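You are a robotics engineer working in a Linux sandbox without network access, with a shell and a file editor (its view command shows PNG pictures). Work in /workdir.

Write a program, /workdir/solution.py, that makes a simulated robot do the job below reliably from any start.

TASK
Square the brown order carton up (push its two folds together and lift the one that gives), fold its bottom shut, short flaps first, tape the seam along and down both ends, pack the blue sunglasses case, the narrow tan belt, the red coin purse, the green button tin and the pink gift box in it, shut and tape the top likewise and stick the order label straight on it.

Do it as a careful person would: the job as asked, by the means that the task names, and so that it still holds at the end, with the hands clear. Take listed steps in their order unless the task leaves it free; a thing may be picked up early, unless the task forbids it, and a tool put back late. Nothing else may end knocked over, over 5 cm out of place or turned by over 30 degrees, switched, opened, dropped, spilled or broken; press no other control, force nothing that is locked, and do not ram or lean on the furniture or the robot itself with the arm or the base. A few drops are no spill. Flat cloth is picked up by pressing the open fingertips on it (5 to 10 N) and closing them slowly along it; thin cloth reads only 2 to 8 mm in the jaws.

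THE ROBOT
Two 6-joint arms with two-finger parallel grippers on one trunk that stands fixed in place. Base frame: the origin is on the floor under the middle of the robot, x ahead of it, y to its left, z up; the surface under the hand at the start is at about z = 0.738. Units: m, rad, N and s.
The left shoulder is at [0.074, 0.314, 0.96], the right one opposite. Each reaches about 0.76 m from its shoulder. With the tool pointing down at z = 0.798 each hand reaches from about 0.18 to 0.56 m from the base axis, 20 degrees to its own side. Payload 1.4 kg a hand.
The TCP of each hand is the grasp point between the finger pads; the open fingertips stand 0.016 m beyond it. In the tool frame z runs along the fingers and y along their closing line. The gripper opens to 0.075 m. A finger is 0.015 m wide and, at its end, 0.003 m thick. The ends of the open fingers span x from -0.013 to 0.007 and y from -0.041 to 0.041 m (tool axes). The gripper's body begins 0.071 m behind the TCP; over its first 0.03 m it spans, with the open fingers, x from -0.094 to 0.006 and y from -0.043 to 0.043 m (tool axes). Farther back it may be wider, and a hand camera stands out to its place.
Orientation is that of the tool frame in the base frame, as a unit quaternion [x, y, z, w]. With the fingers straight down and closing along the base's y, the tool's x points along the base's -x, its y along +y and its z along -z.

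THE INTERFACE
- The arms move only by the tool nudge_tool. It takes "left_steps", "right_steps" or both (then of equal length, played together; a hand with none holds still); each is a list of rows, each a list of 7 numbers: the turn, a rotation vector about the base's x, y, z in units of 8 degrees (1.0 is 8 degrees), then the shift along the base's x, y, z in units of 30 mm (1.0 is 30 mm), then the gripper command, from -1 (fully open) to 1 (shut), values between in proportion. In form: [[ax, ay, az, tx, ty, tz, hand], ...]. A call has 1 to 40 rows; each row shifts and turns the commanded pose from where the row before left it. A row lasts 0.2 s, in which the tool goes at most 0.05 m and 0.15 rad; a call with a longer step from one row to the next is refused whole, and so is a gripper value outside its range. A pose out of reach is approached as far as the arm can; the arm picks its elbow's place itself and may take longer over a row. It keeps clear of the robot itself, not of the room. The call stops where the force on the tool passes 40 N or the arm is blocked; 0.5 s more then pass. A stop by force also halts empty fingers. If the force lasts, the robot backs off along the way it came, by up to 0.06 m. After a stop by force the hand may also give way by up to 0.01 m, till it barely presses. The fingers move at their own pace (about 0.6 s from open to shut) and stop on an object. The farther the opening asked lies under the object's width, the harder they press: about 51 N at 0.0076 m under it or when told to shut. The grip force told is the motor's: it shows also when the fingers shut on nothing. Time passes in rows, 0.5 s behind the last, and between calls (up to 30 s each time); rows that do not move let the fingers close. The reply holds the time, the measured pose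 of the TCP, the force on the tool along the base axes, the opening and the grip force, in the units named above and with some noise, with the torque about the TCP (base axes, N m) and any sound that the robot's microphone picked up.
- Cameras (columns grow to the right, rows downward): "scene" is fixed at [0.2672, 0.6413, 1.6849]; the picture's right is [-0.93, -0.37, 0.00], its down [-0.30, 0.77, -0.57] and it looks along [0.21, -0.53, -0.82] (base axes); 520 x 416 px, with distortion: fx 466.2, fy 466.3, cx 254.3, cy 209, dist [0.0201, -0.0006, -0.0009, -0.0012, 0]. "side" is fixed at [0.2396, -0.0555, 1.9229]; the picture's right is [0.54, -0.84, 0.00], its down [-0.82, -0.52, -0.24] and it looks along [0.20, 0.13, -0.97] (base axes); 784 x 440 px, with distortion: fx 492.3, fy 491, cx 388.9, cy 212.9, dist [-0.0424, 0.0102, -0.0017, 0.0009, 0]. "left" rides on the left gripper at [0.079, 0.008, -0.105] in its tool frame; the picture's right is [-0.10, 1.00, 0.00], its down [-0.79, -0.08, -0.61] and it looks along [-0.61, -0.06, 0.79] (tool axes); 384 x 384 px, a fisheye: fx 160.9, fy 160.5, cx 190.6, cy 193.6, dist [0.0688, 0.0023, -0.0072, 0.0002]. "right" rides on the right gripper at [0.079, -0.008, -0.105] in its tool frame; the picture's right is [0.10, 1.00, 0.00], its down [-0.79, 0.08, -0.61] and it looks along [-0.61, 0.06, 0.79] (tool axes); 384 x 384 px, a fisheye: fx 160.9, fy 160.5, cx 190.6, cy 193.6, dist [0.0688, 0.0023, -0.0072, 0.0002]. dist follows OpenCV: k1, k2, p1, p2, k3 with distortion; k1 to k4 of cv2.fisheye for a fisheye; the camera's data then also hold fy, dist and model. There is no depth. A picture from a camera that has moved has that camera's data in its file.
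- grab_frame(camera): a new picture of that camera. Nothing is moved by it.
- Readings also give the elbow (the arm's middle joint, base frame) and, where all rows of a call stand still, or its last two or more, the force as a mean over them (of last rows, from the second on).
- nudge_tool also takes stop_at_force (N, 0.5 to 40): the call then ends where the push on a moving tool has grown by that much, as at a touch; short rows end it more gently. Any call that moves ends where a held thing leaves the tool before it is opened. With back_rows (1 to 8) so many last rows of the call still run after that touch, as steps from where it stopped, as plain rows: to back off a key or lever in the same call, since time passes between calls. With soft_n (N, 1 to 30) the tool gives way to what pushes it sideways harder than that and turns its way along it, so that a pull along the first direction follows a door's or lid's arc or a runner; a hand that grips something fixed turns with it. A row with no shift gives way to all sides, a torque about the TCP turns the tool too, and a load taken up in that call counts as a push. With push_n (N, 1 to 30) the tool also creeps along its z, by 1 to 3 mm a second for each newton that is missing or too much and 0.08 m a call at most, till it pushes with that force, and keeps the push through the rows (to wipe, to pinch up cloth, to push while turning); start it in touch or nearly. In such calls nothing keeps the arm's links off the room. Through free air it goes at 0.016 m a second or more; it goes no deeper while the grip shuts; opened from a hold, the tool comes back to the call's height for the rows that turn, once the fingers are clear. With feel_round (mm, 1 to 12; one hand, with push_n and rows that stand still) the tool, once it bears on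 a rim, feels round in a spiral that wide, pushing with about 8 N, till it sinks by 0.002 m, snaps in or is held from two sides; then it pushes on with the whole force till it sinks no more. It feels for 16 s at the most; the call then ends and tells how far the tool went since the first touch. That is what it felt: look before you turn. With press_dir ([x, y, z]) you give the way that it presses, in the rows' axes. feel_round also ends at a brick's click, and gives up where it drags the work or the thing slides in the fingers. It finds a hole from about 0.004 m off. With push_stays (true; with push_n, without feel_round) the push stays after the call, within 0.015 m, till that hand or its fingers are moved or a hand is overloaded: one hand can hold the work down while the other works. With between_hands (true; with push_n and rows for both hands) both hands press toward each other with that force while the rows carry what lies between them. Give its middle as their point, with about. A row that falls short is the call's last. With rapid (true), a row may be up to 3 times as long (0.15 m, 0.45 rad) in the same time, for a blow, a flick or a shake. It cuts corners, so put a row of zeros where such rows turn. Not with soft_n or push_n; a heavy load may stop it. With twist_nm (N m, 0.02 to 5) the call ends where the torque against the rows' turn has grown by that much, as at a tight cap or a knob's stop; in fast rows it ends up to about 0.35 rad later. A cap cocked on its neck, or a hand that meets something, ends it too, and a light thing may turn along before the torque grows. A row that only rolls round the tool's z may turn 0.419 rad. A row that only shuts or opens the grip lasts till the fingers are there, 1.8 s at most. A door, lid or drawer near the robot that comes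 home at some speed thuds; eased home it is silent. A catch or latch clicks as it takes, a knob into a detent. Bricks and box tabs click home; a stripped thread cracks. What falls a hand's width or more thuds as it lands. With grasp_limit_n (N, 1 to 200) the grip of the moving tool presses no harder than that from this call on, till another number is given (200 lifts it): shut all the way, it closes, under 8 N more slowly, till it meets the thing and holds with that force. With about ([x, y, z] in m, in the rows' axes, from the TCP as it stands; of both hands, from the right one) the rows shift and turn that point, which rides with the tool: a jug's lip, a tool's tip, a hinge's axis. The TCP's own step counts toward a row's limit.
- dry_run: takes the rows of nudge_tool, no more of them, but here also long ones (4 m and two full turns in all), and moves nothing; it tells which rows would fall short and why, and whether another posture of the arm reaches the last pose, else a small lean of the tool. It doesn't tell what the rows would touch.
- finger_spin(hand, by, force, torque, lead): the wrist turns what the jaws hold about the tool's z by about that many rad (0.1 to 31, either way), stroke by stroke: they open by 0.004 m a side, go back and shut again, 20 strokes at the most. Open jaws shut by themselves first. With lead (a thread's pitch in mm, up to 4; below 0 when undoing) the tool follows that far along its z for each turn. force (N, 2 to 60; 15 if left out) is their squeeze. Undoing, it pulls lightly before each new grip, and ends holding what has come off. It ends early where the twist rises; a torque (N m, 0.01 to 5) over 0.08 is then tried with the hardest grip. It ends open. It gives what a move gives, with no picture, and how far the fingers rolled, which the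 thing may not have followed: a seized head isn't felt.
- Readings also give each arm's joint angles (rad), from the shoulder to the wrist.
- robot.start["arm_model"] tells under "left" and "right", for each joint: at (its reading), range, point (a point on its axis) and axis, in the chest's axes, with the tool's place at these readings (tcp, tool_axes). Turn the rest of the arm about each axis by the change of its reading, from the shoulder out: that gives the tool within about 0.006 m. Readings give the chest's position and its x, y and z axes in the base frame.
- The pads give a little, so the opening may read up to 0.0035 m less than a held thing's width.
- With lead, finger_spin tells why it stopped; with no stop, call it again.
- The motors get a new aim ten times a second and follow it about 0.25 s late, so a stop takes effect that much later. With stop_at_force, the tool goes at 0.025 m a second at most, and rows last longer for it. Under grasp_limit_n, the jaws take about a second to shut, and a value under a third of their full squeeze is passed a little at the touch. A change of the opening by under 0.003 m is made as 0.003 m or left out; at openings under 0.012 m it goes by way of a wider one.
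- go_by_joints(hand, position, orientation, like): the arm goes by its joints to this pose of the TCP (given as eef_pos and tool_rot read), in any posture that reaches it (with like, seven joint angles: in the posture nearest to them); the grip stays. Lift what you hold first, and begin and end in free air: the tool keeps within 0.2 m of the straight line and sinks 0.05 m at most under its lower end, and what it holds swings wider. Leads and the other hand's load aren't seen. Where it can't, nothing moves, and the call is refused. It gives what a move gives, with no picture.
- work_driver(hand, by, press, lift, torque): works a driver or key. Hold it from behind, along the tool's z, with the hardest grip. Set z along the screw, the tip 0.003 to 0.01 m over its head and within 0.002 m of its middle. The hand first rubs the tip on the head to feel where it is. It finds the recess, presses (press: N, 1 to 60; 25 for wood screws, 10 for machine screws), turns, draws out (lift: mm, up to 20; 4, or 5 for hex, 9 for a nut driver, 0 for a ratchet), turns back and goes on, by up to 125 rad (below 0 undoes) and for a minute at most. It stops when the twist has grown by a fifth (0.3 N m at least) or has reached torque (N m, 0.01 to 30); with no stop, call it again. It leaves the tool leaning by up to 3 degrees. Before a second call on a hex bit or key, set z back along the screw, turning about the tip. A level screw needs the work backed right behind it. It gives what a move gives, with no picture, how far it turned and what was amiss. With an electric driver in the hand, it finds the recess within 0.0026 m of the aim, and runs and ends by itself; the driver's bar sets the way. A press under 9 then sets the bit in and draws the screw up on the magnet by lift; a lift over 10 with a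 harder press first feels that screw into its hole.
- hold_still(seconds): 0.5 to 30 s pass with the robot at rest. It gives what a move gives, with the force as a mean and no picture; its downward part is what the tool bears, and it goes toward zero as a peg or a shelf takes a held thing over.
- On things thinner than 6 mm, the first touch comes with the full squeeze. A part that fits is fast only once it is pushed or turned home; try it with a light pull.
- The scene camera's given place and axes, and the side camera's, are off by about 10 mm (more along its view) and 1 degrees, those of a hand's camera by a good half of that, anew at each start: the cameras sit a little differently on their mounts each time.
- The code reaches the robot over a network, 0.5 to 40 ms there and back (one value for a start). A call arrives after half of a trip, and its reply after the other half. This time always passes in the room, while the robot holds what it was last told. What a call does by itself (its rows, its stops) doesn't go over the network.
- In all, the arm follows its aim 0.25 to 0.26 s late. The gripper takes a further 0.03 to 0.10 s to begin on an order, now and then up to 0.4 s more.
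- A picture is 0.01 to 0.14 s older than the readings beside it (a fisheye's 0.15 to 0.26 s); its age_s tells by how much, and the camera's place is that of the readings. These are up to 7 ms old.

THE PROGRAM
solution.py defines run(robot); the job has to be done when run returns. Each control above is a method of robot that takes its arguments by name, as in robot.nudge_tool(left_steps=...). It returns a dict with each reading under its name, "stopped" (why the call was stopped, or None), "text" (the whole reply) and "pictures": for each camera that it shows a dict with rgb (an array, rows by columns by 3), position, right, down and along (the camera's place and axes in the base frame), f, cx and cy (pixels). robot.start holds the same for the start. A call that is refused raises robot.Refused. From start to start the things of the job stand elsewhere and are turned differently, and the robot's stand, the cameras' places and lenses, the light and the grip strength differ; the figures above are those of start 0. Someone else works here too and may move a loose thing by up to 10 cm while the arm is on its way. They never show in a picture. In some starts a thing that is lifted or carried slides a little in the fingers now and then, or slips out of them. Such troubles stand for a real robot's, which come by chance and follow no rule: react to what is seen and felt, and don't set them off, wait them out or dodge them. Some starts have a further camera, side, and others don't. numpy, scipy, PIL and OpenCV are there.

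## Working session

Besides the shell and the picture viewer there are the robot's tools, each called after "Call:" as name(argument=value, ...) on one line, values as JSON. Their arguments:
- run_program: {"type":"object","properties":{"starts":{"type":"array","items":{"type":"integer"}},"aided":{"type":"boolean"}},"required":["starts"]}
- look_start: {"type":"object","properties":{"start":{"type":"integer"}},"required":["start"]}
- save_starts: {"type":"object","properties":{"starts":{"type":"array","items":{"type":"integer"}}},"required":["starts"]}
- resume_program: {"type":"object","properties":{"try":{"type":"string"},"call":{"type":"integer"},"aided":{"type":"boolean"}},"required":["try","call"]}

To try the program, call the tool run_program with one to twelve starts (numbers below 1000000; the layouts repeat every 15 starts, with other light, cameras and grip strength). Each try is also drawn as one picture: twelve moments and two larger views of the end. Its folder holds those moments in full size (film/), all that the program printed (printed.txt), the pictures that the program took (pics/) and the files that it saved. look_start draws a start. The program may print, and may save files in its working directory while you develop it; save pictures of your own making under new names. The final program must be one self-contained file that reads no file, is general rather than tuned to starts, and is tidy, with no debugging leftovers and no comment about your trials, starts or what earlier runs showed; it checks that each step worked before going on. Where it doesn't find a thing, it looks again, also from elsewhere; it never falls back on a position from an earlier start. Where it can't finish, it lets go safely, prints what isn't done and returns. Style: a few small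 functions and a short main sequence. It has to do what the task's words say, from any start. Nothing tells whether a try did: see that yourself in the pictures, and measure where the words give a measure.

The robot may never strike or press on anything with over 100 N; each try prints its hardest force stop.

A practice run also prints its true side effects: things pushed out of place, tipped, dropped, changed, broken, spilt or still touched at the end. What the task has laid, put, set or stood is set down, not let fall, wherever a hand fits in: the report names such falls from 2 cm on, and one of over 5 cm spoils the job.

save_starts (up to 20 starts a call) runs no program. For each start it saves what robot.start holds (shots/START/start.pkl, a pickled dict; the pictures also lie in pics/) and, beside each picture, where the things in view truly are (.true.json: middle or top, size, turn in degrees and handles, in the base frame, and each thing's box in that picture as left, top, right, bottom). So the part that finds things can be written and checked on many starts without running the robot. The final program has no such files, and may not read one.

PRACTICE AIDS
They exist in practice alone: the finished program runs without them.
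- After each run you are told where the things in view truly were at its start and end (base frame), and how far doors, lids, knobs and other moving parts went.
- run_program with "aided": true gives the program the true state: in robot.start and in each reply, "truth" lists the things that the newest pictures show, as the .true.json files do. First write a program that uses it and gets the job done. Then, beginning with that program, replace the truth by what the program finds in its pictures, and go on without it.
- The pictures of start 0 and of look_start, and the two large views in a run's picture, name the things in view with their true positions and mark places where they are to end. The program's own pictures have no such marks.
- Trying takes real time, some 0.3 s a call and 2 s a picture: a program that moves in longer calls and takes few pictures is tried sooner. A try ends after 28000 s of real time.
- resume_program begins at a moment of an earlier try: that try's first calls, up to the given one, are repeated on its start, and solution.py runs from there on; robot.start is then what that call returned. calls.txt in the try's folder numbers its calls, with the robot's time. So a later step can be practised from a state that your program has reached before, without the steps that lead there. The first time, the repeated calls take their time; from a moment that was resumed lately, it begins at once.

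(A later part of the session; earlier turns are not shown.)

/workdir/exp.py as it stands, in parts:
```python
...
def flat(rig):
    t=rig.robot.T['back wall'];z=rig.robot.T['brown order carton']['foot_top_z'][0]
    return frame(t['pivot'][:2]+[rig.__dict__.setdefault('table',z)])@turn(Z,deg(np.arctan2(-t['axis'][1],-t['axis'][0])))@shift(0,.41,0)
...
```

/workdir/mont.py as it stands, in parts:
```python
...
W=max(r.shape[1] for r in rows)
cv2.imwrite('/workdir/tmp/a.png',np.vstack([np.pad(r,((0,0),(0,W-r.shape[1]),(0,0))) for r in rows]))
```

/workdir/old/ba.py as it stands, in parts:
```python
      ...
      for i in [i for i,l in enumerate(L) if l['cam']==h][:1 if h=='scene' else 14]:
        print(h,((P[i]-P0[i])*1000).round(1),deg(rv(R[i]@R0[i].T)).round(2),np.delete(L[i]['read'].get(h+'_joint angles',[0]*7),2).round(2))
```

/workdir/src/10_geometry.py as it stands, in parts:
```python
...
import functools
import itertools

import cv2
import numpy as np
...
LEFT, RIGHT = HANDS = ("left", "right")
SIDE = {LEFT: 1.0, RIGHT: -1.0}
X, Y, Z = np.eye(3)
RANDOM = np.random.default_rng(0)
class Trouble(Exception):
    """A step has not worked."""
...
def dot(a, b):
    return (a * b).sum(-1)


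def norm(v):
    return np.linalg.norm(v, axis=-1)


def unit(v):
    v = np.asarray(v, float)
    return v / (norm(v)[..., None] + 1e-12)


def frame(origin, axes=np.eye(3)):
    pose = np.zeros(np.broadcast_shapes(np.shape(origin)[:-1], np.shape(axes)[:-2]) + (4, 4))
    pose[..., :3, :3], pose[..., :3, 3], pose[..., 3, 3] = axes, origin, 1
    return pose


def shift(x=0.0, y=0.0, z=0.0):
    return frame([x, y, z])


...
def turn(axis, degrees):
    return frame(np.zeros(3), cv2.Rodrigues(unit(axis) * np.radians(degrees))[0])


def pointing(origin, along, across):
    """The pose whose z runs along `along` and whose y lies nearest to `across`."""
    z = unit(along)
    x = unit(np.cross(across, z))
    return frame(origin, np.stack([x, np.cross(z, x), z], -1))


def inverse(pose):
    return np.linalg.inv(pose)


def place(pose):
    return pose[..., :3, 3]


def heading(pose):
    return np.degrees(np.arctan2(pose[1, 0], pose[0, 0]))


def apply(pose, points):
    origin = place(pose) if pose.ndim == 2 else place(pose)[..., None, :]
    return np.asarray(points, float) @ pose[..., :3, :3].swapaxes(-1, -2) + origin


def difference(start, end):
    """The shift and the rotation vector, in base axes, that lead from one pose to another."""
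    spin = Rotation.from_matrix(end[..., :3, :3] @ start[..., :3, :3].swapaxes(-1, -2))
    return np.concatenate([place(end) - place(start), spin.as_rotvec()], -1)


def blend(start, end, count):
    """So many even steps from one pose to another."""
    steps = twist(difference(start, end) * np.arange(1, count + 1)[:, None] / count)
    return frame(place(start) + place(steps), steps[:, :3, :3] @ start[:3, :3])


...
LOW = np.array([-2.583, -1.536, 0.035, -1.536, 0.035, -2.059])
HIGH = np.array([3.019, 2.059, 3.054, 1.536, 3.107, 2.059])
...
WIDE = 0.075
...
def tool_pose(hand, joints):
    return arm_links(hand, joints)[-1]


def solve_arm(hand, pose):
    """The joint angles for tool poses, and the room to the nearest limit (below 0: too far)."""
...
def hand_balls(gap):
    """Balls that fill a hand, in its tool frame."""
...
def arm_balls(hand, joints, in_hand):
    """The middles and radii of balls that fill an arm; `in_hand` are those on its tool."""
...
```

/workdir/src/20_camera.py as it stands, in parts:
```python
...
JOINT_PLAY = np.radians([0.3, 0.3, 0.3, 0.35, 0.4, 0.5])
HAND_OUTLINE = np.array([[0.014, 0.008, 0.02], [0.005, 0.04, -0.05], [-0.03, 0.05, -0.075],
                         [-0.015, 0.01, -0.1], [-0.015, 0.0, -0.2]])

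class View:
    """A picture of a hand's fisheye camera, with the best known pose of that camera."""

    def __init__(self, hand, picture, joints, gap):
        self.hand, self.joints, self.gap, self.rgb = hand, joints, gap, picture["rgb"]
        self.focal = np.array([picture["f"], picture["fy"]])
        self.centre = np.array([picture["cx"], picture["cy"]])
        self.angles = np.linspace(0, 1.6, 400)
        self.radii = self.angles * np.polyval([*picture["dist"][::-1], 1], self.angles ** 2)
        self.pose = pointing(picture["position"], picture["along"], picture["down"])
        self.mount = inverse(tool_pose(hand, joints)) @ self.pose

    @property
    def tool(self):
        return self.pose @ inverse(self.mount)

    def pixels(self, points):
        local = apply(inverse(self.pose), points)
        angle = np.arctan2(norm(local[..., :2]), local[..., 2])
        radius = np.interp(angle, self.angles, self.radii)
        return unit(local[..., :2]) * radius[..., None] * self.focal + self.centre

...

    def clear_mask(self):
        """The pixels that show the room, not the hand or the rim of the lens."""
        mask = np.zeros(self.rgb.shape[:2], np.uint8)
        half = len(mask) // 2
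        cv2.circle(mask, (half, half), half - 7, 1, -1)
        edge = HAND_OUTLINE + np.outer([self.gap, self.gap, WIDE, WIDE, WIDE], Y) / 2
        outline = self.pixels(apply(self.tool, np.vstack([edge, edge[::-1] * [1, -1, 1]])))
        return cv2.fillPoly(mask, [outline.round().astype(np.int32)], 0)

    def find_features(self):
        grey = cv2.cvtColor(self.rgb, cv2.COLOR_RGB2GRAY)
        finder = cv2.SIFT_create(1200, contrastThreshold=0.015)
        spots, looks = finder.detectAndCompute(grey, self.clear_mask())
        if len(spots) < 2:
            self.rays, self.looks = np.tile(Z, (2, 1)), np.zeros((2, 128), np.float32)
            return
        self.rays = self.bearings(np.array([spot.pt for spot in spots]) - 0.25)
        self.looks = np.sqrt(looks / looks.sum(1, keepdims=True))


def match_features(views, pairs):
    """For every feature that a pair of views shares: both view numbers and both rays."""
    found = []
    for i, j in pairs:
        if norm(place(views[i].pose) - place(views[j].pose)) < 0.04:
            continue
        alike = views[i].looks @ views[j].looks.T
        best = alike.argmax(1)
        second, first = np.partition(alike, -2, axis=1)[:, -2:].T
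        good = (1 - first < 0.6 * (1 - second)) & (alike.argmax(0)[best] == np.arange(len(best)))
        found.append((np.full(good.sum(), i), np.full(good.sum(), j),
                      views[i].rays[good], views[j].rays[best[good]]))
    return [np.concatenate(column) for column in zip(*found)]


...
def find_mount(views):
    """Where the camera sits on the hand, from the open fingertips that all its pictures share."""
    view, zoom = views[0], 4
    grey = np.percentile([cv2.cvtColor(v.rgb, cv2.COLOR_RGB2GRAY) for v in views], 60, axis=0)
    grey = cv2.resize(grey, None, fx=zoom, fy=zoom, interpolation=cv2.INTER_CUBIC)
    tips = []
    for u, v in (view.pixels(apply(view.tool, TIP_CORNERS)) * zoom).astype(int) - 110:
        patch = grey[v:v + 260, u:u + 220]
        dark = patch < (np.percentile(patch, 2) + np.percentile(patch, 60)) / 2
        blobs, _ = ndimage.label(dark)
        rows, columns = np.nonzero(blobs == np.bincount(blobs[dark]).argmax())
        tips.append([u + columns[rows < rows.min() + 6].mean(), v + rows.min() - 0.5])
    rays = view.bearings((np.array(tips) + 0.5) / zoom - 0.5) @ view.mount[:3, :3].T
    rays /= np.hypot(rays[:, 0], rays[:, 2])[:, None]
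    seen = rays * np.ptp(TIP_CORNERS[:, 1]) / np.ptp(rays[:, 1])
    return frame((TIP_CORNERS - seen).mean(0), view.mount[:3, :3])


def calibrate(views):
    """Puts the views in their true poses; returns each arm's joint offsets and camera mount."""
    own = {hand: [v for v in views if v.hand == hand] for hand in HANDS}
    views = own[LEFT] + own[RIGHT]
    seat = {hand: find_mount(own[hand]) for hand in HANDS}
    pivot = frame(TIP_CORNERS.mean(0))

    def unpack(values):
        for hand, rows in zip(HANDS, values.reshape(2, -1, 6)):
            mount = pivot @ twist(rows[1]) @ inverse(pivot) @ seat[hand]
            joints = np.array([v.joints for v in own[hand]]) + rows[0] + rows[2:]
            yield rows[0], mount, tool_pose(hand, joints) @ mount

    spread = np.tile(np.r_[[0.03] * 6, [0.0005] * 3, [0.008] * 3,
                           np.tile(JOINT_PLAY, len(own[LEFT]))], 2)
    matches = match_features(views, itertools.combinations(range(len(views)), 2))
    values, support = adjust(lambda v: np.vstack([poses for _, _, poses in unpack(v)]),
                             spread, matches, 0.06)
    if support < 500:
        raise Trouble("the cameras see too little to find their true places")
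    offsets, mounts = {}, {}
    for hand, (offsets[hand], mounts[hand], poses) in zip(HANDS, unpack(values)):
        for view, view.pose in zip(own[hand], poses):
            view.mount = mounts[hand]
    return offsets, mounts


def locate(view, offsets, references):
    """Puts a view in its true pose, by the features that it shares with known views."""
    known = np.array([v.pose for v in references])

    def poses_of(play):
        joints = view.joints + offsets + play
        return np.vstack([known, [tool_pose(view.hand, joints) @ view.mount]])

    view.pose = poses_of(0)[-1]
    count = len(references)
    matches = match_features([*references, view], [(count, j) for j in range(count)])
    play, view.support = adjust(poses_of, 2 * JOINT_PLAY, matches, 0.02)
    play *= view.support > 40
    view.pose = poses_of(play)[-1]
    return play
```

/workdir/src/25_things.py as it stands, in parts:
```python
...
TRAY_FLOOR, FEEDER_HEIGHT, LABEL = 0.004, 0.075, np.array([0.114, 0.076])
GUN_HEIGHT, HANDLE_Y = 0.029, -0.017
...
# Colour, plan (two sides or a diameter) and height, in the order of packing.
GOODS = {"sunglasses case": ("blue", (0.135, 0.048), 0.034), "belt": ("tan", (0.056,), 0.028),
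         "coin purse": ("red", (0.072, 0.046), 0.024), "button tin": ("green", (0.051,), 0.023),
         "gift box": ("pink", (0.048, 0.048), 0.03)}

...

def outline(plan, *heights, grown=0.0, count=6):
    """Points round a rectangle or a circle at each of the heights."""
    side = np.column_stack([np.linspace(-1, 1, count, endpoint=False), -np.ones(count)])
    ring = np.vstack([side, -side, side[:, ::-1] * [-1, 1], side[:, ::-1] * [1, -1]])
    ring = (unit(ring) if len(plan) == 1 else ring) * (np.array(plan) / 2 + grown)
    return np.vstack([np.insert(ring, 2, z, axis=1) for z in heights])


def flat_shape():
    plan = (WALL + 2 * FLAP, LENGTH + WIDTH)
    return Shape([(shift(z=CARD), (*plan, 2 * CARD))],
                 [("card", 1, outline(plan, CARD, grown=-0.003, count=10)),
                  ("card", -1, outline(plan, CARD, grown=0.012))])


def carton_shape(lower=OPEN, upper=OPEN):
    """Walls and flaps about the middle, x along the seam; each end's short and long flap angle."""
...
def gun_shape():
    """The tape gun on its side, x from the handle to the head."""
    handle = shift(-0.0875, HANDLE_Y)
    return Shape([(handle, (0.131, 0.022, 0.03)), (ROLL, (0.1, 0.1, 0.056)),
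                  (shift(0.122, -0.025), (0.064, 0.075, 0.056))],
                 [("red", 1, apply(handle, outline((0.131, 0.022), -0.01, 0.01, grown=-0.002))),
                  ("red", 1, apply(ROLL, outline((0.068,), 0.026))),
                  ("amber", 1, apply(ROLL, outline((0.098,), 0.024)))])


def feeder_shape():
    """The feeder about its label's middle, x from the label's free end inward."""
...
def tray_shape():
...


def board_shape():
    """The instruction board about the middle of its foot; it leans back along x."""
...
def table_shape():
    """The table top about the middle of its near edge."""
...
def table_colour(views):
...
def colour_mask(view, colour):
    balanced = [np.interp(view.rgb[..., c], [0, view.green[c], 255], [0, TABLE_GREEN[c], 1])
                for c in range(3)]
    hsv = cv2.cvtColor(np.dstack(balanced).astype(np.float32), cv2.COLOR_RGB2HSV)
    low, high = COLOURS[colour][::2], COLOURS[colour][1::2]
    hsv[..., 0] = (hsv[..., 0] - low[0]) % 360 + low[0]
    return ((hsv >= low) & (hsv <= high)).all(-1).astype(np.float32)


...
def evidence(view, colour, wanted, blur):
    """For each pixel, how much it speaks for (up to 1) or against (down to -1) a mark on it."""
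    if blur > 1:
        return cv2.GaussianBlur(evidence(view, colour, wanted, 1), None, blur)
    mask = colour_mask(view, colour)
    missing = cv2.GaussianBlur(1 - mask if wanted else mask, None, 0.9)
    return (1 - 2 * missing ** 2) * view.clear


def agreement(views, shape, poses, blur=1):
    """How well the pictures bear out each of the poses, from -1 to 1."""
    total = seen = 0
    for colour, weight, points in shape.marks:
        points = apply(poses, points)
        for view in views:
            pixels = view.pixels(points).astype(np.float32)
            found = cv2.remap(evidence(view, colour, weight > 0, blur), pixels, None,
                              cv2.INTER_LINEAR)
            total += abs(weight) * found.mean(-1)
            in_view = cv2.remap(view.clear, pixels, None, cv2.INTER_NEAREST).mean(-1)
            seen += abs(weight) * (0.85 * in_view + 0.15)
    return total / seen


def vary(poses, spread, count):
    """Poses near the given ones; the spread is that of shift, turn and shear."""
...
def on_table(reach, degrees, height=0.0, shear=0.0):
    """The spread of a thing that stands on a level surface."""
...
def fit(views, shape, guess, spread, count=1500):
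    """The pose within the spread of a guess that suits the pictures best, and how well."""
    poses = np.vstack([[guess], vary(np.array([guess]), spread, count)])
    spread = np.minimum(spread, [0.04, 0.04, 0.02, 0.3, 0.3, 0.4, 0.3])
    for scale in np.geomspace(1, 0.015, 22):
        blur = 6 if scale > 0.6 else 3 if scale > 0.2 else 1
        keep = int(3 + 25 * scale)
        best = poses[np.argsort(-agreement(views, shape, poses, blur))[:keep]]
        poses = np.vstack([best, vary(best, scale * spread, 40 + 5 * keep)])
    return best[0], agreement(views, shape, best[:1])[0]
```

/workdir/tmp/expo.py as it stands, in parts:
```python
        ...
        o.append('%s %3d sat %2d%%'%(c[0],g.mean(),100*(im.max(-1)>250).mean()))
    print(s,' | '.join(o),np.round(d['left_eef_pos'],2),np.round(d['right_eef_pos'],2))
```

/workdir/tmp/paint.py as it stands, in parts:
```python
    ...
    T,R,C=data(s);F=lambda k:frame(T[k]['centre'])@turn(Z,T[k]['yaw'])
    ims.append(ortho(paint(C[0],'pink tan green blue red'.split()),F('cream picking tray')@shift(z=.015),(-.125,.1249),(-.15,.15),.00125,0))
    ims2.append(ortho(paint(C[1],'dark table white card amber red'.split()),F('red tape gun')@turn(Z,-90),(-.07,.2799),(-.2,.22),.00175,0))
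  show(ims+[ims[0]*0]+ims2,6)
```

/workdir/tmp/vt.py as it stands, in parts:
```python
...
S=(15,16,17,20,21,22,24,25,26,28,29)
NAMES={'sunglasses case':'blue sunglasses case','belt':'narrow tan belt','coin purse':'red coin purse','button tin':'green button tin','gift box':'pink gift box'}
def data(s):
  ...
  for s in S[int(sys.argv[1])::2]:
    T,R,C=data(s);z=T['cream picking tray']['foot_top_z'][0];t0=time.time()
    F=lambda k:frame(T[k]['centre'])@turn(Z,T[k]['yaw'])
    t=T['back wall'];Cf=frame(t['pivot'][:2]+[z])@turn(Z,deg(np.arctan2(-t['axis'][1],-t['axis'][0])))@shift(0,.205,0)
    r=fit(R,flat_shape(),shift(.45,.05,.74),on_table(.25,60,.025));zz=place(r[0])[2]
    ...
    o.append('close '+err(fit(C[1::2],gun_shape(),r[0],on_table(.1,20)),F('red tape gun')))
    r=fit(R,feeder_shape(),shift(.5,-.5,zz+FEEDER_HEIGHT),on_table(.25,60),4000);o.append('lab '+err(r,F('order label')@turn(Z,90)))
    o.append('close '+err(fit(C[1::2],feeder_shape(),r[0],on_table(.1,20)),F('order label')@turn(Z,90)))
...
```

```bash
cd /workdir; cp -r src old/src1; cp dev.py old/dev1.py; python3 - <<'E'
import re
p='src/20_camera.py';s=open(p).read()
s=s[:s.index("def locate(")]
a=s.index("HAND_OUTLINE =");b=s.index("\n\nclass View")
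s=s[:a]+s[b:]
a=s.index("    def clear_mask(");b=s.index("    def find_features")
s=s[:a]+'''    def cover(self, middles, radii):
        """Leaves out the pixels that balls may hide."""
        offsets = middles - place(self.pose)
        sizes = self.focal[0] * np.arcsin(np.minimum(1, (radii + 0.004) / norm(offsets)))
        ahead = offsets @ self.pose[:3, 2] > 0.02
        for spot, size in zip(self.pixels(middles[ahead]), sizes[ahead]):
            cv2.circle(self.clear, spot.round().astype(int).tolist(), int(1.2 * size), 0, -1)

'''+s[b:]
s=s.replace("self.clear_mask()","self.clear")
s=s.replace('''picture, joints, gap):
        self.hand, self.joints, self.gap, self.rgb = hand, joints, gap, picture["rgb"]
''','''picture, joints):
        self.hand, self.joints, self.rgb = hand, joints, picture["rgb"]
''')
s=s.replace('''@ self.pose

    @property''','''@ self.pose
        half = len(self.rgb) // 2
        self.clear = cv2.circle(np.zeros(self.rgb.shape[:2], np.uint8), (half, half), half - 7, 1, -1)

    @property''')
open(p,'w').write(s)
p='src/10_geometry.py';s=open(p).read()
s=s.replace("import itertools\n","import itertools\nimport time\n")
s=s.replace('''def blend(''','''def effort(start, end):
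    """How far apart poses are, a radian counting as 0.15 m."""
    step = difference(start, end)
    return norm(step[..., :3]) + 0.15 * norm(step[..., 3:])


def blend(''')
s=s.replace('''def shift(x=0.0, y=0.0, z=0.0):
    return frame([x, y, z])''','''def shift(x=0.0, y=0.0, z=0.0):
    return frame(np.stack(np.broadcast_arrays(x, y, z), -1))''')
s=s.replace('''    return frame(np.zeros(3), cv2.Rodrigues(unit(axis) * np.radians(degrees))[0])''','''    cross, angle = np.cross(np.eye(3), unit(axis)), np.radians(degrees)[..., None, None]
    return frame(0 * X, np.eye(3) + np.sin(angle) * cross + (1 - np.cos(angle)) * (cross @ cross))''')
open(p,'w').write(s)
p='src/25_things.py';s=open(p).read()
s=s.replace('''def outline(''','''class Thing:
    """Something on the table, where it was last seen or put."""

    def __init__(self, shape, pose):
        self.shape, self.pose, self.skew = shape, pose, 0.0

    def blocks(self):
        return [(self.pose @ pose, size) for pose, size in self.shape.blocks]

    def edges(self):
        """Points along its edges, in its own frame."""
        return np.vstack([apply(pose, outline(size[:2], -size[2] / 2, size[2] / 2, count=4))
                          for pose, size in self.shape.blocks])


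def distances(points, blocks):
    """How far each point lies outside the nearest of the blocks."""
    nearest = np.ones(points.shape[:-1])
    for pose, size in blocks:
        beyond = abs((points - place(pose)) @ pose[:3, :3]) - np.array(size) / 2
        nearest = np.minimum(nearest, norm(np.maximum(beyond, 0)) + np.minimum(beyond.max(-1), 0))
    return nearest


def outline(''')
s=s.replace('''    return ((hsv >= low) & (hsv <= high)).all(-1).astype(np.float32)''','''    mask = ((hsv >= low) & (hsv <= high)).all(-1).astype(np.float32)
    return cv2.morphologyEx(mask, cv2.MORPH_CLOSE, np.ones((3, 3)))''')
s=s.replace('''    missing = cv2.GaussianBlur(1 - mask if wanted else mask, None, 0.9)
    return (1 - 2 * missing ** 2) * view.clear''','''    wrong = cv2.GaussianBlur(1 - mask if wanted else mask, None, 0.9)
    return (wanted - wrong ** 2) * view.clear''')
s=s.replace("seen += abs(weight) * (0.85","seen += max(weight, 0) * (0.85").replace("each of the poses, from -1 to 1.","each of the poses: 1 at best.")
s=s.replace('''    spread = np.minimum(spread, [0.04, 0.04, 0.02, 0.3, 0.3, 0.4, 0.3])''','''    step = np.minimum(spread, [0.04, 0.04, 0.02, 0.3, 0.3, 0.4, 0.3])''')
s=s.replace('''        poses = np.vstack([best, vary(best, scale * spread, 40 + 5 * keep)])
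''','''        poses = np.vstack([best, vary(best, scale * step, 40 + 5 * keep)])
        poses = poses[(abs(place(poses) - place(guess)) <= spread[:3] + 1e-6).all(1)]
''')
open(p,'w').write(s)
E
cat > src/30_rig.py <<'E'
# ---------------------------------------------------------------- moving the robot

BODY = [(shift(0, 0, 0.86), (0.29, 0.86, 0.09)), (shift(-0.02, 0, 1.3), (0.1, 0.1, 1.0)),
        *[(shift(0.06, y, 0.95), (0.1, 0.1, 0.1)) for y in (-0.3, 0.3)]]
ROOMY = 0.03


class Arms:
    """Both arms, moved by true tool poses rather than by what the motors read."""

    def __init__(self, robot):
        self.robot, self.reading = robot, robot.start
        self.sent = {hand: self.motor_pose(hand) for hand in HANDS}
        self.pose = dict(self.sent)
        self.opening = dict.fromkeys(HANDS, WIDE)
        self.offsets = dict.fromkeys(HANDS, np.zeros(6))

    def joints(self, hand):
        return np.delete(self.reading[hand + "_joint angles"], 2)

    def motor_pose(self, hand):
        return frame(self.reading[hand + "_eef_pos"], tool_pose(hand, self.joints(hand))[:3, :3])

    def felt_pose(self, hand):
        return tool_pose(hand, solve_arm(hand, self.motor_pose(hand))[0] + self.offsets[hand])

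    def force(self, hand):
        return np.array(self.reading[hand + "_wrist_force"])

    def gap(self, hand):
        return self.reading[hand + "_finger_gap"]

    def rows(self, hand, poses):
        joints = solve_arm(hand, poses)[0] - self.offsets[hand]
        sent = tool_pose(hand, np.clip(joints, LOW + 0.01, HIGH - 0.01))
        steps = difference(np.vstack([[self.sent[hand]], sent[:-1]]), sent)
        grip = np.full(len(sent), 1 - 2 * self.opening[hand] / WIDE)
        rows = np.column_stack([np.degrees(steps[:, 3:]) / 8, steps[:, :3] / 0.03, grip])
        return rows.tolist(), sent[-1]

    def play(self, paths, **options):
        """Goes through one pose a row. Returns why the robot stopped early, if it did."""
        for first in range(0, max(map(len, paths.values())), 40):
            part = {hand: np.array(path[first:first + 40]) for hand, path in paths.items()}
            rows = {hand: self.rows(hand, part[hand]) for hand in part}
            steps = {hand + "_steps": rows[hand][0] for hand in part}
            self.reading = self.robot.nudge_tool(**steps, **options)
            for hand in part:
                self.sent[hand], self.pose[hand] = rows[hand][1], part[hand][-1]
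                if "now the measured" in self.reading["text"]:
                    self.sent[hand], self.pose[hand] = self.motor_pose(hand), self.felt_pose(hand)
            if self.reading["stopped"]:
                return self.reading["stopped"]
        return None

    def move(self, ways, speed=0.15, spin=0.6, **options):
        """Moves the hands in step and in straight lines, each through its pose or poses."""
        ways = {hand: np.vstack([[self.pose[hand]], np.reshape(way, (-1, 4, 4))])
                for hand, way in ways.items()}
        legs = np.array([difference(way[:-1], way[1:]) for way in ways.values()])
        seconds = np.maximum(norm(legs[..., :3]) / speed, norm(legs[..., 3:]) / spin).max(0)
        counts = np.maximum(1, np.ceil(seconds / 0.2 - 0.05)).astype(int)
        return self.play({hand: np.vstack([blend(*leg) for leg in zip(way, way[1:], counts)])
                          for hand, way in ways.items()}, **options)

    def arcs(self, starts, goals):
        """The rows that lead from poses to others with all joints turning evenly."""
        ends = {hand: solve_arm(hand, np.array([starts[hand], goals[hand]]))[0] for hand in goals}
        for count in itertools.count(3):
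            paths = {hand: tool_pose(hand, np.linspace(*ends[hand], count)) for hand in ends}
            steps = np.array([difference(path[:-1], path[1:]) for path in paths.values()])
            if norm(steps[..., :3]).max() < 0.04 and norm(steps[..., 3:]).max() < 0.13:
                return {hand: path[1:] for hand, path in paths.items()}

    def grip(self, hand, opening, **options):
        self.opening[hand] = opening
        self.play({hand: [self.pose[hand]] * 2}, **options)


class Rig(Arms):
    """The arms with their cameras, and their ways round the things that these have shown."""

    def __init__(self, robot):
        super().__init__(robot)
        self.things, self.mounts, self.greens = {}, {}, {}
        self.load = dict.fromkeys(HANDS, np.zeros((0, 4)))

    def balls(self, hand, poses):
        in_hand = np.vstack([hand_balls(self.opening[hand]), self.load[hand]])
        return arm_balls(hand, solve_arm(hand, np.asarray(poses))[0], in_hand)

    def look(self, *hands):
        """Pictures from arms that have come to rest, without the parts that show the robot."""
        time.sleep(0.6)
        views = [View(hand, self.robot.grab_frame(camera=hand)["pictures"][hand], None)
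                 for hand in ()]
        for hand in hands:
            self.reading = self.robot.grab_frame(camera=hand)
            view = View(hand, self.reading["pictures"][hand], self.joints(hand))
            if self.mounts:
                view.mount, view.green = self.mounts[hand], self.greens[hand]
                view.pose = self.felt_pose(hand) @ view.mount
            for arm in HANDS:
                view.cover(*self.balls(arm, self.felt_pose(arm)))
            views.append(view)
        return views

    def blocks(self, names):
        return [block for name in names for block in self.things[name].blocks()]

    def clearance(self, hand, poses, touching=(), other=None):
        """The room round an arm at each pose; its fingers and load may be at `touching` things."""
        middles, radii = self.balls(hand, poses)
        finger = np.maximum(0, 0.03 + 0.3 * hand_balls(0)[:, 2])
        leeway = np.r_[finger, np.ones(len(self.load[hand]))]
        leeway = np.pad(leeway, (len(radii) - len(leeway), 0))
        room = np.minimum(distances(middles, self.blocks(set(self.things) - set(touching))),
                          distances(middles, self.blocks(touching)) + leeway)
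        room[..., 7:] = np.minimum(room[..., 7:], distances(middles[..., 7:, :], BODY))
        if other is not None:
            others, sizes = self.balls(OTHER[hand], other)
            squares = (dot(middles, middles)[..., None] + dot(others, others)[..., None, :]
                       - 2 * middles @ others.swapaxes(-1, -2))
            room = np.minimum(room, (np.sqrt(abs(squares)) - sizes).min(-1) - 0.015)
        return (room - radii).min(-1)

    def ease(self, hand, poses, touching=(), other=None):
        """The clearance, or the room in the joints where that is less."""
        return np.minimum(self.clearance(hand, poses, touching, other),
                          0.2 * solve_arm(hand, np.asarray(poses))[1])

    def spare(self, name, poses):
        """The room that a thing would have at each pose, to the others and the table's edge."""
        points = apply(poses, self.things[name].edges())
        return np.minimum(distances(points, self.blocks(set(self.things) - {name, "table"})),
                          apply(inverse(self.things["table"].pose), points)[..., 0] + 0.01).min(-1)

    def route(self, hand, goal):
        """Poses that lead through free air to the goal, or None."""
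        def room(joints):
            return self.clearance(hand, tool_pose(hand, joints), other=self.pose[OTHER[hand]])

        def free(first, last):
            path = np.linspace(first, last, 24)
            allowed = room(ends) - 0.003 + 0.04 * norm(path[..., None, :] - ends)
            return (room(path) > np.minimum(0.025, allowed.min(-1))).all(0)

        start, end = ends = solve_arm(hand, np.array([self.pose[hand], goal]))[0]
        if free(start, end):
            return [goal]
        for spread in (0.25, 0.5, 0.8, 1.2):
            stops = np.linspace(start, end, 80) + spread * RANDOM.normal(size=(80, 6)) * WANDER
            stops = np.clip(stops, LOW + 0.15, HIGH - 0.15)
            stops = stops[(abs(solve_arm(hand, tool_pose(hand, stops))[0] - stops) < 1e-3).all(1)
                          & (solve_arm(hand, tool_pose(hand, stops))[1] > 0.1)]
            ways = itertools.product([start], stops[free(start, stops)], stops[free(stops, end)], [end])
            for way in sorted(ways, key=lambda way: norm(np.diff(way, axis=0) / WANDER).sum())[:60]:
                if free(way[1], way[2]):
                    return tool_pose(hand, way[1:])
        return None

    def go(self, hand, goals):
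        """Brings a hand through free air to the first of the poses that it finds a way to."""
        for goal in np.reshape(goals, (-1, 4, 4))[:4]:
            stops = self.route(hand, goal)
            if stops is not None:
                legs = [self.arcs({hand: a}, {hand: b})[hand]
                        for a, b in zip([self.pose[hand], *stops], stops)]
                stopped = self.play({hand: np.vstack(legs)})
                if stopped:
                    raise Trouble(f"the {hand} hand was stopped on its way: {stopped}")
                return
        raise Trouble(f"the {hand} hand finds no free way")

    def go_near(self, hand, poses, costs):
        """Brings a hand to the cheapest of the poses that has room round it."""
        lack = np.maximum(0, ROOMY - self.ease(hand, poses, other=self.pose[OTHER[hand]]))
        turned = norm(solve_arm(hand, poses)[0] - solve_arm(hand, self.pose[hand])[0])
        self.go(hand, poses[np.argsort(costs + 0.02 * turned + 30 * lack)])

    def park(self, hand):
        rest = pointing((0.3, 0.45 * SIDE[hand], 1.08), (0.7, 0, -1), Y)
        poses = vary(rest[None], np.array([0.1, 0.1, 0.1, 0.5, 0.5, 0.5, 0]), 300)
        self.go_near(hand, poses, effort(rest, poses))

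    def reach(self, goals):
        """Brings hands to poses in free air, one after the other, each making way if need be."""
        for hand, goal in goals.items():
            other = OTHER[hand]
            wanted = min(ROOMY, self.clearance(hand, goal, other=goals.get(other)) - 0.002)
            if self.clearance(hand, goal, other=self.pose[other]) < wanted:
                self.park(other)
            self.go(hand, goal)

    def aim(self, hand, target, offset):
        """Brings a hand's camera to about that offset from a point, looking at it."""
        spots = target + offset + RANDOM.normal(size=(1500, 3)) * np.linspace(0, 0.15, 1500)[:, None]
        along = unit(target - spots) + RANDOM.uniform(-0.12, 0.12, spots.shape)
        poses = pointing(spots, along, RANDOM.normal(size=spots.shape))
        self.go_near(hand, poses @ frame(-place(self.mounts[hand])), norm(spots - target - offset))


E
python3 - <<'E'
p='/workdir/src/30_rig.py';s=open(p).read()
s=s.replace('''        views = [View(hand, self.robot.grab_frame(camera=hand)["pictures"][hand], None)
                 for hand in ()]
''','''        views = []
''').replace("ROOMY = 0.03\n","ROOMY = 0.03\nWANDER = np.array([0.6, 0.6, 0.6, 1, 1, 1])\n")
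open(p,'w').write(s)
p='/workdir/src/10_geometry.py';s=open(p).read()
s=s.replace("SIDE = {LEFT: 1.0, RIGHT: -1.0}\n","SIDE, OTHER = {LEFT: 1.0, RIGHT: -1.0}, {LEFT: RIGHT, RIGHT: LEFT}\n")
open(p,'w').write(s)
E
cat > src/40_find.py <<'E'
# ---------------------------------------------------------------- looking over the table

# The left hand's place, direction and roll; the right hand mirrors it.
SURVEY = [((0.28, 0.52, 0.98), (0.7, 0.1, -1), 0), ((0.43, 0.50, 0.93), (0.9, 0.3, -1), 70),
          ((0.42, 0.38, 0.91), (0.5, -1.0, -1), 20), ((0.30, 0.30, 1.05), (1.0, -1.2, -0.8), -70),
          ((0.44, 0.28, 0.92), (1.0, 0.0, -1), -80), ((0.40, 0.17, 0.90), (0.4, -0.5, -1), -20),
          ((0.42, 0.15, 1.02), (1.0, -0.5, -0.6), 40), ((0.36, 0.25, 0.98), (0.9, 0.5, -1), 20)]


def survey(rig):
    """Looks over the table from many postures and calibrates arms and cameras on the pictures."""
    views = []
    for spot, along, roll in SURVEY:
        mirror = {hand: np.array([1, SIDE[hand], 1]) for hand in HANDS}
        rig.play(rig.arcs(rig.pose, {hand: pointing(spot * mirror[hand], along * mirror[hand], Y)
                                     @ turn(Z, roll * SIDE[hand]) for hand in HANDS}))
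        views += rig.look(*HANDS)
    rig.offsets, rig.mounts = calibrate(views)
    rig.pose = {hand: rig.felt_pose(hand) for hand in HANDS}
    rig.greens = {hand: table_colour([v for v in views if v.hand == hand]) for hand in HANDS}
    for view in views:
        view.green = rig.greens[view.hand]
    return views


def spot(rig, name, views, spread, least, count=1500):
    """Notes where the pictures show a thing. Tells whether they do."""
    thing = rig.things[name]
    pose, score = fit(views, thing.shape, thing.pose, spread, count)
    if score > least:
        thing.pose = pointing(place(pose), pose[:3, 2], np.cross(pose[:3, 2], pose[:3, 0]))
        thing.skew = np.degrees(np.arctan(pose[:3, 0] @ pose[:3, 1]))
    return score > least


def find(rig, name, outlooks, spread, least, views=()):
    """Looks for a thing from each (hand, camera offset), and from elsewhere until it shows."""
    for swing, farther in ((0, 1), (30, 1.15), (-30, 1.3)):
        pictures = list(views)
        for hand, offset in outlooks:
            rig.aim(hand, place(rig.things[name].pose), apply(turn(Z, swing), offset) * farther)
            pictures += rig.look(hand)
        if spot(rig, name, pictures, spread * farther, least):
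            return rig.things[name].pose
    raise Trouble(f"the {name} is not to be seen")


def map_table(rig):
    """Finds the flat carton, which gives the table's height, and then all that stands round it."""
    views = survey(rig)

    def add(name, shape, guess, spread):
        rig.things[name] = Thing(shape, guess)
        if not spot(rig, name, views, spread, 0.3, 4000):
            hand = LEFT if place(guess)[1] > 0 else RIGHT
            find(rig, name, [(hand, (-0.2, y, 0.4)) for y in (-0.1, 0.1)], spread, 0.4)

    add("carton", flat_shape(), shift(0.45, 0.05, 0.74), on_table(0.25, 60, 0.03))
    top = place(rig.things["carton"].pose)[2]
    add("table", table_shape(), shift(0.25, 0, top), on_table(0.2, 20) * [1, 0, 1, 1, 1, 1, 1])
    add("board", board_shape(), shift(0.75, 0, top), on_table(0.25, 45))
    add("tape gun", gun_shape(), shift(0.5, -0.35, top + GUN_HEIGHT), on_table(0.25, 60))
    add("label", feeder_shape(), shift(0.5, -0.45, top + FEEDER_HEIGHT), on_table(0.25, 60))
    add("tray", tray_shape(), shift(0.5, 0.5, top), on_table(0.25, 90))
    return views


E
cat > dev.py <<'E'
"""dev helpers: loads src/*.py into this namespace, wraps the robot to log truth and to checkpoint."""
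import glob as _g, pickle, os, time, sys, copy
for _f in sorted(_g.glob('/workdir/src/[0-9]*.py')): exec(compile(open(_f).read(),_f,'exec'))
np.set_printoptions(precision=3,suppress=True,linewidth=200)
A=np.array;rad=np.radians;deg=np.degrees
NAMES={'sunglasses case':'blue sunglasses case','belt':'narrow tan belt','coin purse':'red coin purse','button tin':'green button tin','gift box':'pink gift box','tape gun':'red tape gun','label':'order label','tray':'cream picking tray'}
class Spy:
    """stands in for robot: counts calls, keeps truth, prints unusual reply lines"""
    def __init__(s,robot,n=0):
        s.r=robot;s.start=robot.start;s.Refused=robot.Refused;s.n=n;s.T={};s.now={};s.took(robot.start,False)
    def took(s,r,show=True):
        if 'truth' in r:
            s.now={t['name'].replace('brown order carton ',''):t for t in r['truth']};s.T.update(s.now)
        extra=[l for l in r['text'].split('\n') if not l.startswith(('time','left_','right_','chest','stops so','taken')) and 'joints allow' not in l]
        if extra and show:print('  #',s.n,extra)
    def __getattr__(s,k):
        if k.startswith('__') or k=='r': raise AttributeError(k)
        def f(**kw):
            s.n+=1;r=getattr(s.r,k)(**kw);s.took(r);return r
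        return f
    def __getstate__(s): return dict(n=s.n,T=s.T,now=s.now)
_look=Rig.look
def _look2(s,*hands):
    V=_look(s,*hands);os.makedirs('v',exist_ok=True)
    for i,v in enumerate(V):
        v.truth=dict(s.robot.now);v.n=s.robot.n-len(V)+1+i;v.things=copy.deepcopy(s.things)
        pickle.dump(v,open('v/%04d.pkl'%v.n,'wb'));cv2.imwrite('v/%04d.png'%v.n,v.rgb[...,::-1])
    return V
Rig.look=_look2
def snap(rig,*cams):
    os.makedirs('v',exist_ok=True)
    for c in cams or ['scene']: cv2.imwrite('v/%04d.png'%(rig.robot.n+1),rig.robot.grab_frame(camera=c)['pictures'][c]['rgb'][...,::-1])
def ang(rig): return ' '.join(''.join(w[0] for w in k.split())+'=%d'%t['now'] for k,t in sorted(rig.robot.now.items()) if 'now' in t and abs(t['now'])>1.9 and k not in('back wall','right wall'))
def st(rig,tag,hands=HANDS):
    c=rig.robot.now.get('brown order carton',{})
    print(rig.robot.n,tag,*[f"{h[0].upper()}{rig.force(h).round().astype(int)}" for h in hands],'|',ang(rig),c.get('centre',''),c.get('yaw',''),c.get('tilt',''),flush=True)
def save(rig,*more):
    pickle.dump((rig,*more),open('ck%d.pkl'%rig.robot.n,'wb'));print('CK',rig.robot.n,'t=%.0f'%rig.reading['time'])
def load(run,n,robot=None):
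    x=pickle.load(open(_g.glob(f'/workdir/runs/{run}*/ck{n}.pkl')[0],'rb'))
    if robot:
        T=x[0].robot.T;x[0].robot=Spy(robot,n);x[0].robot.T={**T,**x[0].robot.T}
    return x if len(x)>1 else x[0]
def view(run,n): return pickle.load(open(_g.glob(f'/workdir/runs/{run}*/v/{n:04d}.pkl')[0],'rb'))
def dmm(a,b): d=difference(a,b);return '%s %s'%((d[:3]*1000).round().astype(int),deg(d[3:]).round(1))
_play=Arms.play
def _play2(s,paths,**o):
    for h,P in paths.items():
        q,m=solve_arm(h,A(P))
        if m.min()<0.02: print('!! reach',s.robot.n+1,h,m.argmin(),len(P),m.min().round(2),q[m.argmin()])
    r=_play(s,paths,**o)
    with open('log.pkl','ab') as f: pickle.dump(dict(n=s.robot.n,opening=dict(s.opening),sent=dict(s.sent),pose=dict(s.pose),felt={h:s.felt_pose(h) for h in HANDS},truth=s.robot.now,r={k:v for k,v in s.reading.items() if k not in('pictures','truth')}),f)
    if getattr(s,'trace',0): st(s,sys._getframe(2).f_code.co_name)
    return r
Arms.play=_play2
def log(run):
    out=[]
    with open(_g.glob(f'/workdir/runs/{run}*/log.pkl')[0],'rb') as f:
        while True:
            try: out.append(pickle.load(f))
            except EOFError: return out
def ortho(v,F,xr,yr,res=0.0005,grid=0.02):
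    """picture of the plane z=0 of frame F; x to the right, y up"""
    x,y=np.meshgrid(np.arange(*xr,res),np.arange(yr[1],yr[0],-res))
    p=v.pixels(apply(F,np.stack([x,y,0*x],-1))).astype(np.float32)
    im=cv2.remap(v.rgb,p[...,0],p[...,1],cv2.INTER_CUBIC)
    if grid:
        for gx in np.arange(-1,1,grid):
            for gy in np.arange(-1,1,grid):
                cv2.circle(im,(int(round((gx-xr[0])/res)),int(round((yr[1]-gy)/res))),1 if min(abs(gx),abs(gy))>1e-6 else 2,(0,0,255),-1)
    return im
def show(ims,cols=2,to='/workdir/tmp/a.png'):
    rows=[np.hstack(ims[i:i+cols]) for i in range(0,len(ims),cols)];W=max(r.shape[1] for r in rows)
    cv2.imwrite(to,np.vstack([np.pad(r,((0,0),(0,W-r.shape[1]),(0,0))) for r in rows])[...,::-1])
def overlay(v,shape,pose,k=2):
    im=v.rgb.copy();im[v.clear==0]//=2;im=cv2.resize(im,None,fx=k,fy=k,interpolation=2)
    for c,w,p in shape.marks:
        for q in (v.pixels(apply(pose,p))+.5)*k-.5: cv2.circle(im,q.round().astype(int).tolist(),1,(0,0,255) if w>0 else (255,0,255),-1)
    return im
def true_pose(T,name,near):
    """truth in the frame convention of the program (the symmetric variant nearest to `near`)"""
    if name=='carton':
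        c=T.get('brown order carton');w=T.get('back wall')
        if not(c and w): return None
        if w['now']>170: return frame(w['pivot'][:2]+[c['foot_top_z'][0]])@turn(Z,deg(np.arctan2(-w['axis'][1],-w['axis'][0])))@shift(0,.205,0)
        F=pointing((A(c['centre'])+w['centre'])/2,w['axis'],np.cross(w['axis'],A(w['pivot'])-w['centre']));V=A([F@turn(a,d) for a,d in((X,0),(X,180),(Y,180),(Z,180))])
    elif NAMES.get(name) in T:
        t=T[NAMES[name]];F=frame(t['centre'])@turn(Z,t['yaw'])
        if name in GOODS or name=='tray': F=F@shift(z=-t['size'][2]/2)
        V=F@turn(Z,np.arange(0,360,1 if name in('belt','button tin') else 90))
    else: return None
    return V[effort(near,V).argmin()]
_spot=spot;_fit=fit;LAST={}
def fit(views,shape,*a):
    r=_fit(views,shape,*a);LAST['fit']=r
    if len(views)<6 and os.path.isdir('v'): show([overlay(v,shape,r[0]) for v in views],3,'v/fit%04d.png'%views[-1].n)
    return r
def spot(rig,name,views,*a):
    before=rig.things[name].pose;ok=_spot(rig,name,views,*a);t=rig.things[name];T={}
    for v in views:T.update(v.truth)
    F=true_pose(T,name,t.pose);G=getattr(rig,'gauge',None)
    if G is None and F is not None: rig.__dict__.setdefault('pairs',[]).append((place(F),place(t.pose)))
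    if G is not None or not ok or name in('board','table'):
        print('  see',rig.robot.n,name,'%.2f'%LAST['fit'][1],'' if ok else 'NO',place(t.pose)[:2],'%.0f'%heading(t.pose),'skew %.0f'%t.skew if abs(t.skew)>.1 else '','moved %.0f'%(1000*norm(place(before)-place(t.pose))),'err '+dmm(G@F,t.pose) if F is not None and G is not None else '',flush=True)
    if G is None and name=='tray' and hasattr(rig,'pairs'):
        a,b=map(A,zip(*rig.pairs));ca,cb=(a-a.mean(0))@[1,1j,0],(b-b.mean(0))@[1,1j,0]
        rig.gauge=frame(b[0])@turn(Z,deg(np.angle((cb*ca.conj()).sum())))@frame(-a[0]);print('  gauge',dmm(np.eye(4),rig.gauge),((apply(rig.gauge,a)-b)[1:,:2]*1000).round().ravel())
    return ok
E
cat > solution.py <<'E'
import sys; sys.path.insert(0,'/workdir')
from dev import *
def run(robot):
    rig=Rig(Spy(robot));V=map_table(rig);save(rig,V)
    for hand,name,offs in((LEFT,'tray',[(-.2,.1,.25),(0,-.2,.25),(-.05,0,.3)]),(RIGHT,'tape gun',[(-.1,.1,.25),(-.1,-.1,.25)]),(RIGHT,'label',[(-.12,0,.15),(0,.1,.18)])):
        for o in offs: rig.aim(hand,place(rig.things[name].pose),o);rig.look(hand)
    rig.park(LEFT);rig.park(RIGHT);snap(rig);save(rig,V)
E
cat > tmp/t.py <<'E'
from dev import *
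print(turn(Z,30),turn([1,2,3],A([10,20])).shape,shift(A([1,2]),0,3).shape)
print(pickle.load(open('shots/4/start.pkl','rb')).keys())
E
./py tmp/t.py
```

```text
[[ 0.866 -0.5    0.     0.   ]
 [ 0.5    0.866  0.     0.   ]
 [ 0.     0.     1.     0.   ]
 [ 0.     0.     0.     1.   ]] (2, 4, 4) (2, 4, 4)
dict_keys(['stopped', 'text', 'time', 'left_eef_pos', 'left_tool_rot', 'left_wrist_force', 'left_wrist_torque', 'left_finger_gap', 'left_gripper_force', 'left_joint angles', 'left_elbow', 'right_eef_pos', 'right_tool_rot', 'right_wrist_force', 'right_wrist_torque', 'right_finger_gap', 'right_gripper_force', 'right_joint angles', 'right_elbow', 'chest position', 'chest axes', 'pictures', 'arm_model'])
```

Call:
run_program(starts=[30], aided=true)

```text
start 30: the program crashed; ended at 2 s after 2 calls; force stops 0; side effects: none; picture: runs/054_start30/film.png
truly, at the start (base frame, m): brown order carton middle [0.472, 0.035, 0.733], turned -72.0 degrees; blue sunglasses case middle [0.592, 0.384, 0.753], turned -170.0 degrees; brown order carton inside top [0.43, 0.021, 0.82], turned -72.0 degrees; narrow tan belt middle [0.651, 0.309, 0.75], turned -173.0 degrees; red coin purse middle [0.542, 0.465, 0.748], turned -168.0 degrees; green button tin middle [0.552, 0.297, 0.747], turned -153.0 degrees; pink gift box middle [0.637, 0.476, 0.751], turned -179.0 degrees; order label middle [0.49, -0.502, 0.807], turned -101.0 degrees; label feeder middle [0.516, -0.507, 0.769], turned -101.0 degrees; red tape gun middle [0.503, -0.347, 0.761], turned -3.0 degrees; brown order carton back bottom flap middle [0.437, -0.156, 0.743], turned to 0.0 degrees (shut 90.0, open 0.0); cream picking tray middle [0.592, 0.387, 0.738], turned -173.0 degrees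; brown order carton back wall middle [0.526, -0.126, 0.743], turned to 178.0 degrees (shut 90.0, open 0.0)
truly, at the end (base frame, m): brown order carton middle [0.472, 0.035, 0.733], turned -72.0 degrees; blue sunglasses case middle [0.592, 0.384, 0.753], turned -170.0 degrees; brown order carton inside top [0.43, 0.021, 0.82], turned -72.0 degrees; narrow tan belt middle [0.651, 0.309, 0.75], turned -173.0 degrees; red coin purse middle [0.542, 0.465, 0.748], turned -168.0 degrees; green button tin middle [0.552, 0.297, 0.747], turned -153.0 degrees; pink gift box middle [0.637, 0.476, 0.751], turned -179.0 degrees; order label middle [0.49, -0.502, 0.807], turned -101.0 degrees; label feeder middle [0.516, -0.507, 0.769], turned -101.0 degrees; red tape gun middle [0.503, -0.347, 0.761], turned -3.0 degrees; cream picking tray middle [0.592, 0.387, 0.738], turned -173.0 degrees; brown order carton right bottom flap middle [0.452, -0.188, 0.736], turned to -0.0 degrees (shut 90.0, open 0.0)
truly, parts that move: brown order carton back bottom flap turns from 90 (shut) to 0 (open) degrees: 0 at the start, 0 to 0 on the way, 0 at the end; brown order carton back wall turns from 90 (shut) to 0 (open) degrees: 178 at the start, 178 to 178 on the way, 178 at the end; brown order carton right bottom flap turns from 90 (shut) to 0 (open) degrees: -0 at the start, -0 to -0 on the way, -0 at the end
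Traceback (most recent call last):
  File "solution.py", line 4, in run
    rig=Rig(Spy(robot));V=map_table(rig);save(rig,V)
                          ~~~~~~~~~^^^^^
  File "/workdir/src/40_find.py", line 50, in map_table
    views = survey(rig)
  File "/workdir/src/40_find.py", line 17, in survey
    views += rig.look(*HANDS)
             ~~~~~~~~^^^^^^^^
  File "/workdir/dev.py", line 24, in _look2
    V=_look(s,*hands);os.makedirs('v',exist_ok=True)
  File "/workdir/src/30_rig.py", line 99, in look
    view = View(hand, self.reading["pictures"][hand], self.joints(hand))
                                                      ~~~~~~~~~~~^^^^^^
  File "/workdir/src/30_rig.py", line 20, in joints
    return np.delete(self.reading[hand + "_joint angles"], 2)
                     ~~~~~~~~~~~~^^^^^^^^^^^^^^^^^^^^^^^^
KeyError: 'left_joint angles'
```

```bash
cd /workdir; python3 - <<'E'
p='src/30_rig.py';s=open(p).read()
s=s.replace('''        time.sleep(0.6)
''','''        self.wait(0.5)
''').replace('''            self.reading = self.robot.grab_frame(camera=hand)
            view = View(hand, self.reading["pictures"][hand], self.joints(hand))
''','''            picture = self.robot.grab_frame(camera=hand)["pictures"][hand]
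            view = View(hand, picture, self.joints(hand))
''').replace('''    def grip(self''','''    def wait(self, seconds):
        self.reading = self.robot.hold_still(seconds=seconds)

    def grip(self''')
open(p,'w').write(s)
p='src/20_camera.py';s=open(p).read()
s=s.replace('''    found = []
    for i, j in pairs:''','''    found = []
    for view in views:
        view.find_features()
    for i, j in itertools.combinations(range(len(views)), 2):''').replace("def match_features(views, pairs)","def match_features(views)").replace("match_features(views, itertools.combinations(range(len(views)), 2))","match_features(views)")
open(p,'w').write(s)
E
sed -i '/^import time$/d' src/10_geometry.py
cat > mock.py <<'E'
"""kinematics-only stand-in, to check reach and routes offline"""
import dev
from dev import *
class Mock:
    class Refused(Exception): pass
    def __init__(s,poses): s.P=dict(poses);s.g={h:.075 for h in HANDS};s.t=0;s.n=0;s.now={};s.T={};s.start=s.read()
    def read(s):
        r=dict(text='',stopped=None,time=s.t)
        for h in HANDS: r.update({h+'_eef_pos':place(s.P[h]),h+'_joint angles':np.insert(solve_arm(h,s.P[h])[0],2,0),h+'_wrist_force':[0,0,0],h+'_wrist_torque':[0,0,0],h+'_finger_gap':s.g[h]})
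        return r
    def nudge_tool(s,**k):
        s.n+=1
        for h in HANDS:
            for r in map(A,k.get(h+'_steps',[])):
                assert norm(r[3:6])*.03<=.05 and rad(norm(r[:3])*8)<=.15,r
                s.P[h]=frame(place(s.P[h])+.03*r[3:6],Rotation.from_rotvec(rad(8*r[:3])).as_matrix()@s.P[h][:3,:3]);s.g[h]=(1-r[6])*WIDE/2
        s.t+=.5+.2*max(len(k.get(h+'_steps',[])) for h in HANDS);return s.read()
    def hold_still(s,seconds): s.t+=seconds;s.n+=1;return s.read()
def mocked(rig):
    rig.offsets={h:np.zeros(6) for h in HANDS};rig.sent=dict(rig.pose);rig.robot=Mock(rig.pose);rig.reading=rig.robot.start
    Rig.look=lambda s,*h:[];dev.spot=lambda *a:True
    def play(s,paths,**o):
        for h,P in paths.items():
            q,m=solve_arm(h,A(P));w=[f.function for f in __import__('inspect').stack(0)[1:4]]
            if m.min()<0.02: print('!! reach',w,h,m.argmin(),len(P),m.min().round(2),q[m.argmin()])
            th,s.things=s.things,{k:t for k,t in s.things.items() if k=='board'}
            c=s.clearance(h,A(P),other=A(paths.get(OTHER[h],s.pose[OTHER[h]])));c2=s.clearance(h,A(P));s.things=th
            if c.min()<.003: print('!! near',w,h,c.argmin(),len(P),c.min().round(3),'arm' if c2.min()>c.min() else 'body/board')
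        return dev._play(s,paths,**o)
    Arms.play=play;return rig
E
cat > tmp/t.py <<'E'
from mock import *
old=load('052_start15',25);rig=mocked(Rig(Mock(old.pose)));rig.mounts=old.mounts
for k,sh,p in(('carton',flat_shape(),shift(.5,0,.74)),('table',table_shape(),shift(.3,0,.74)),('board',board_shape(),shift(.6,0,.74)),('tray',tray_shape(),shift(.5,.5,.74))): rig.things[k]=Thing(sh,p)
rig.things['carton']=Thing(carton_shape(),shift(.42,0,.877))
t=time.time()
for h in HANDS: rig.aim(h,A([.42,0,.87]),(-.1,.2*SIDE[h],.3));print(place(rig.pose[h]@rig.mounts[h]),time.time()-t,rig.robot.t)
for y in(.2,-.12,.2):
    rig.reach({LEFT:pointing([.3,y,.8],[0,-.3,-1],Y)});print(time.time()-t,rig.robot.t)
rig.park(LEFT)
E
./py tmp/t.py
```

```text
[0.32  0.201 1.17 ] 0.2118058204650879 2.3
[ 0.321 -0.2    1.169] 0.3473083972930908 5.2
0.741814374923706 8.7Traceback (most recent call last):
  File "/workdir/tmp/t.py", line 8, in <module>
    rig.reach({LEFT:pointing([.3,y,.8],[0,-.3,-1],Y)});print(time.time()-t,rig.robot.t)
    ~~~~~~~~~^^^^^^^^^^^^^^^^^^^^^^^^^^^^^^^^^^^^^^^^^
  File "/workdir/src/30_rig.py", line 196, in reach
    self.go(hand, goal)
    ~~~~~~~^^^^^^^^^^^^
  File "/workdir/src/30_rig.py", line 176, in go
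    raise Trouble(f"the {hand} hand finds no free way")
dev.Trouble: the left hand finds no free way
```

```bash
cd /workdir; python3 - <<'E'
p='src/30_rig.py';s=open(p).read()
s=s.replace('''        start, end = ends = solve_arm(hand, np.array([self.pose[hand], goal]))[0]
''','''        if self.ease(hand, goal, other=self.pose[OTHER[hand]]) < 0:
            return None
        start, end = ends = solve_arm(hand, np.array([self.pose[hand], goal]))[0]
''')
open(p,'w').write(s)
E
```

```text
(no output)
```

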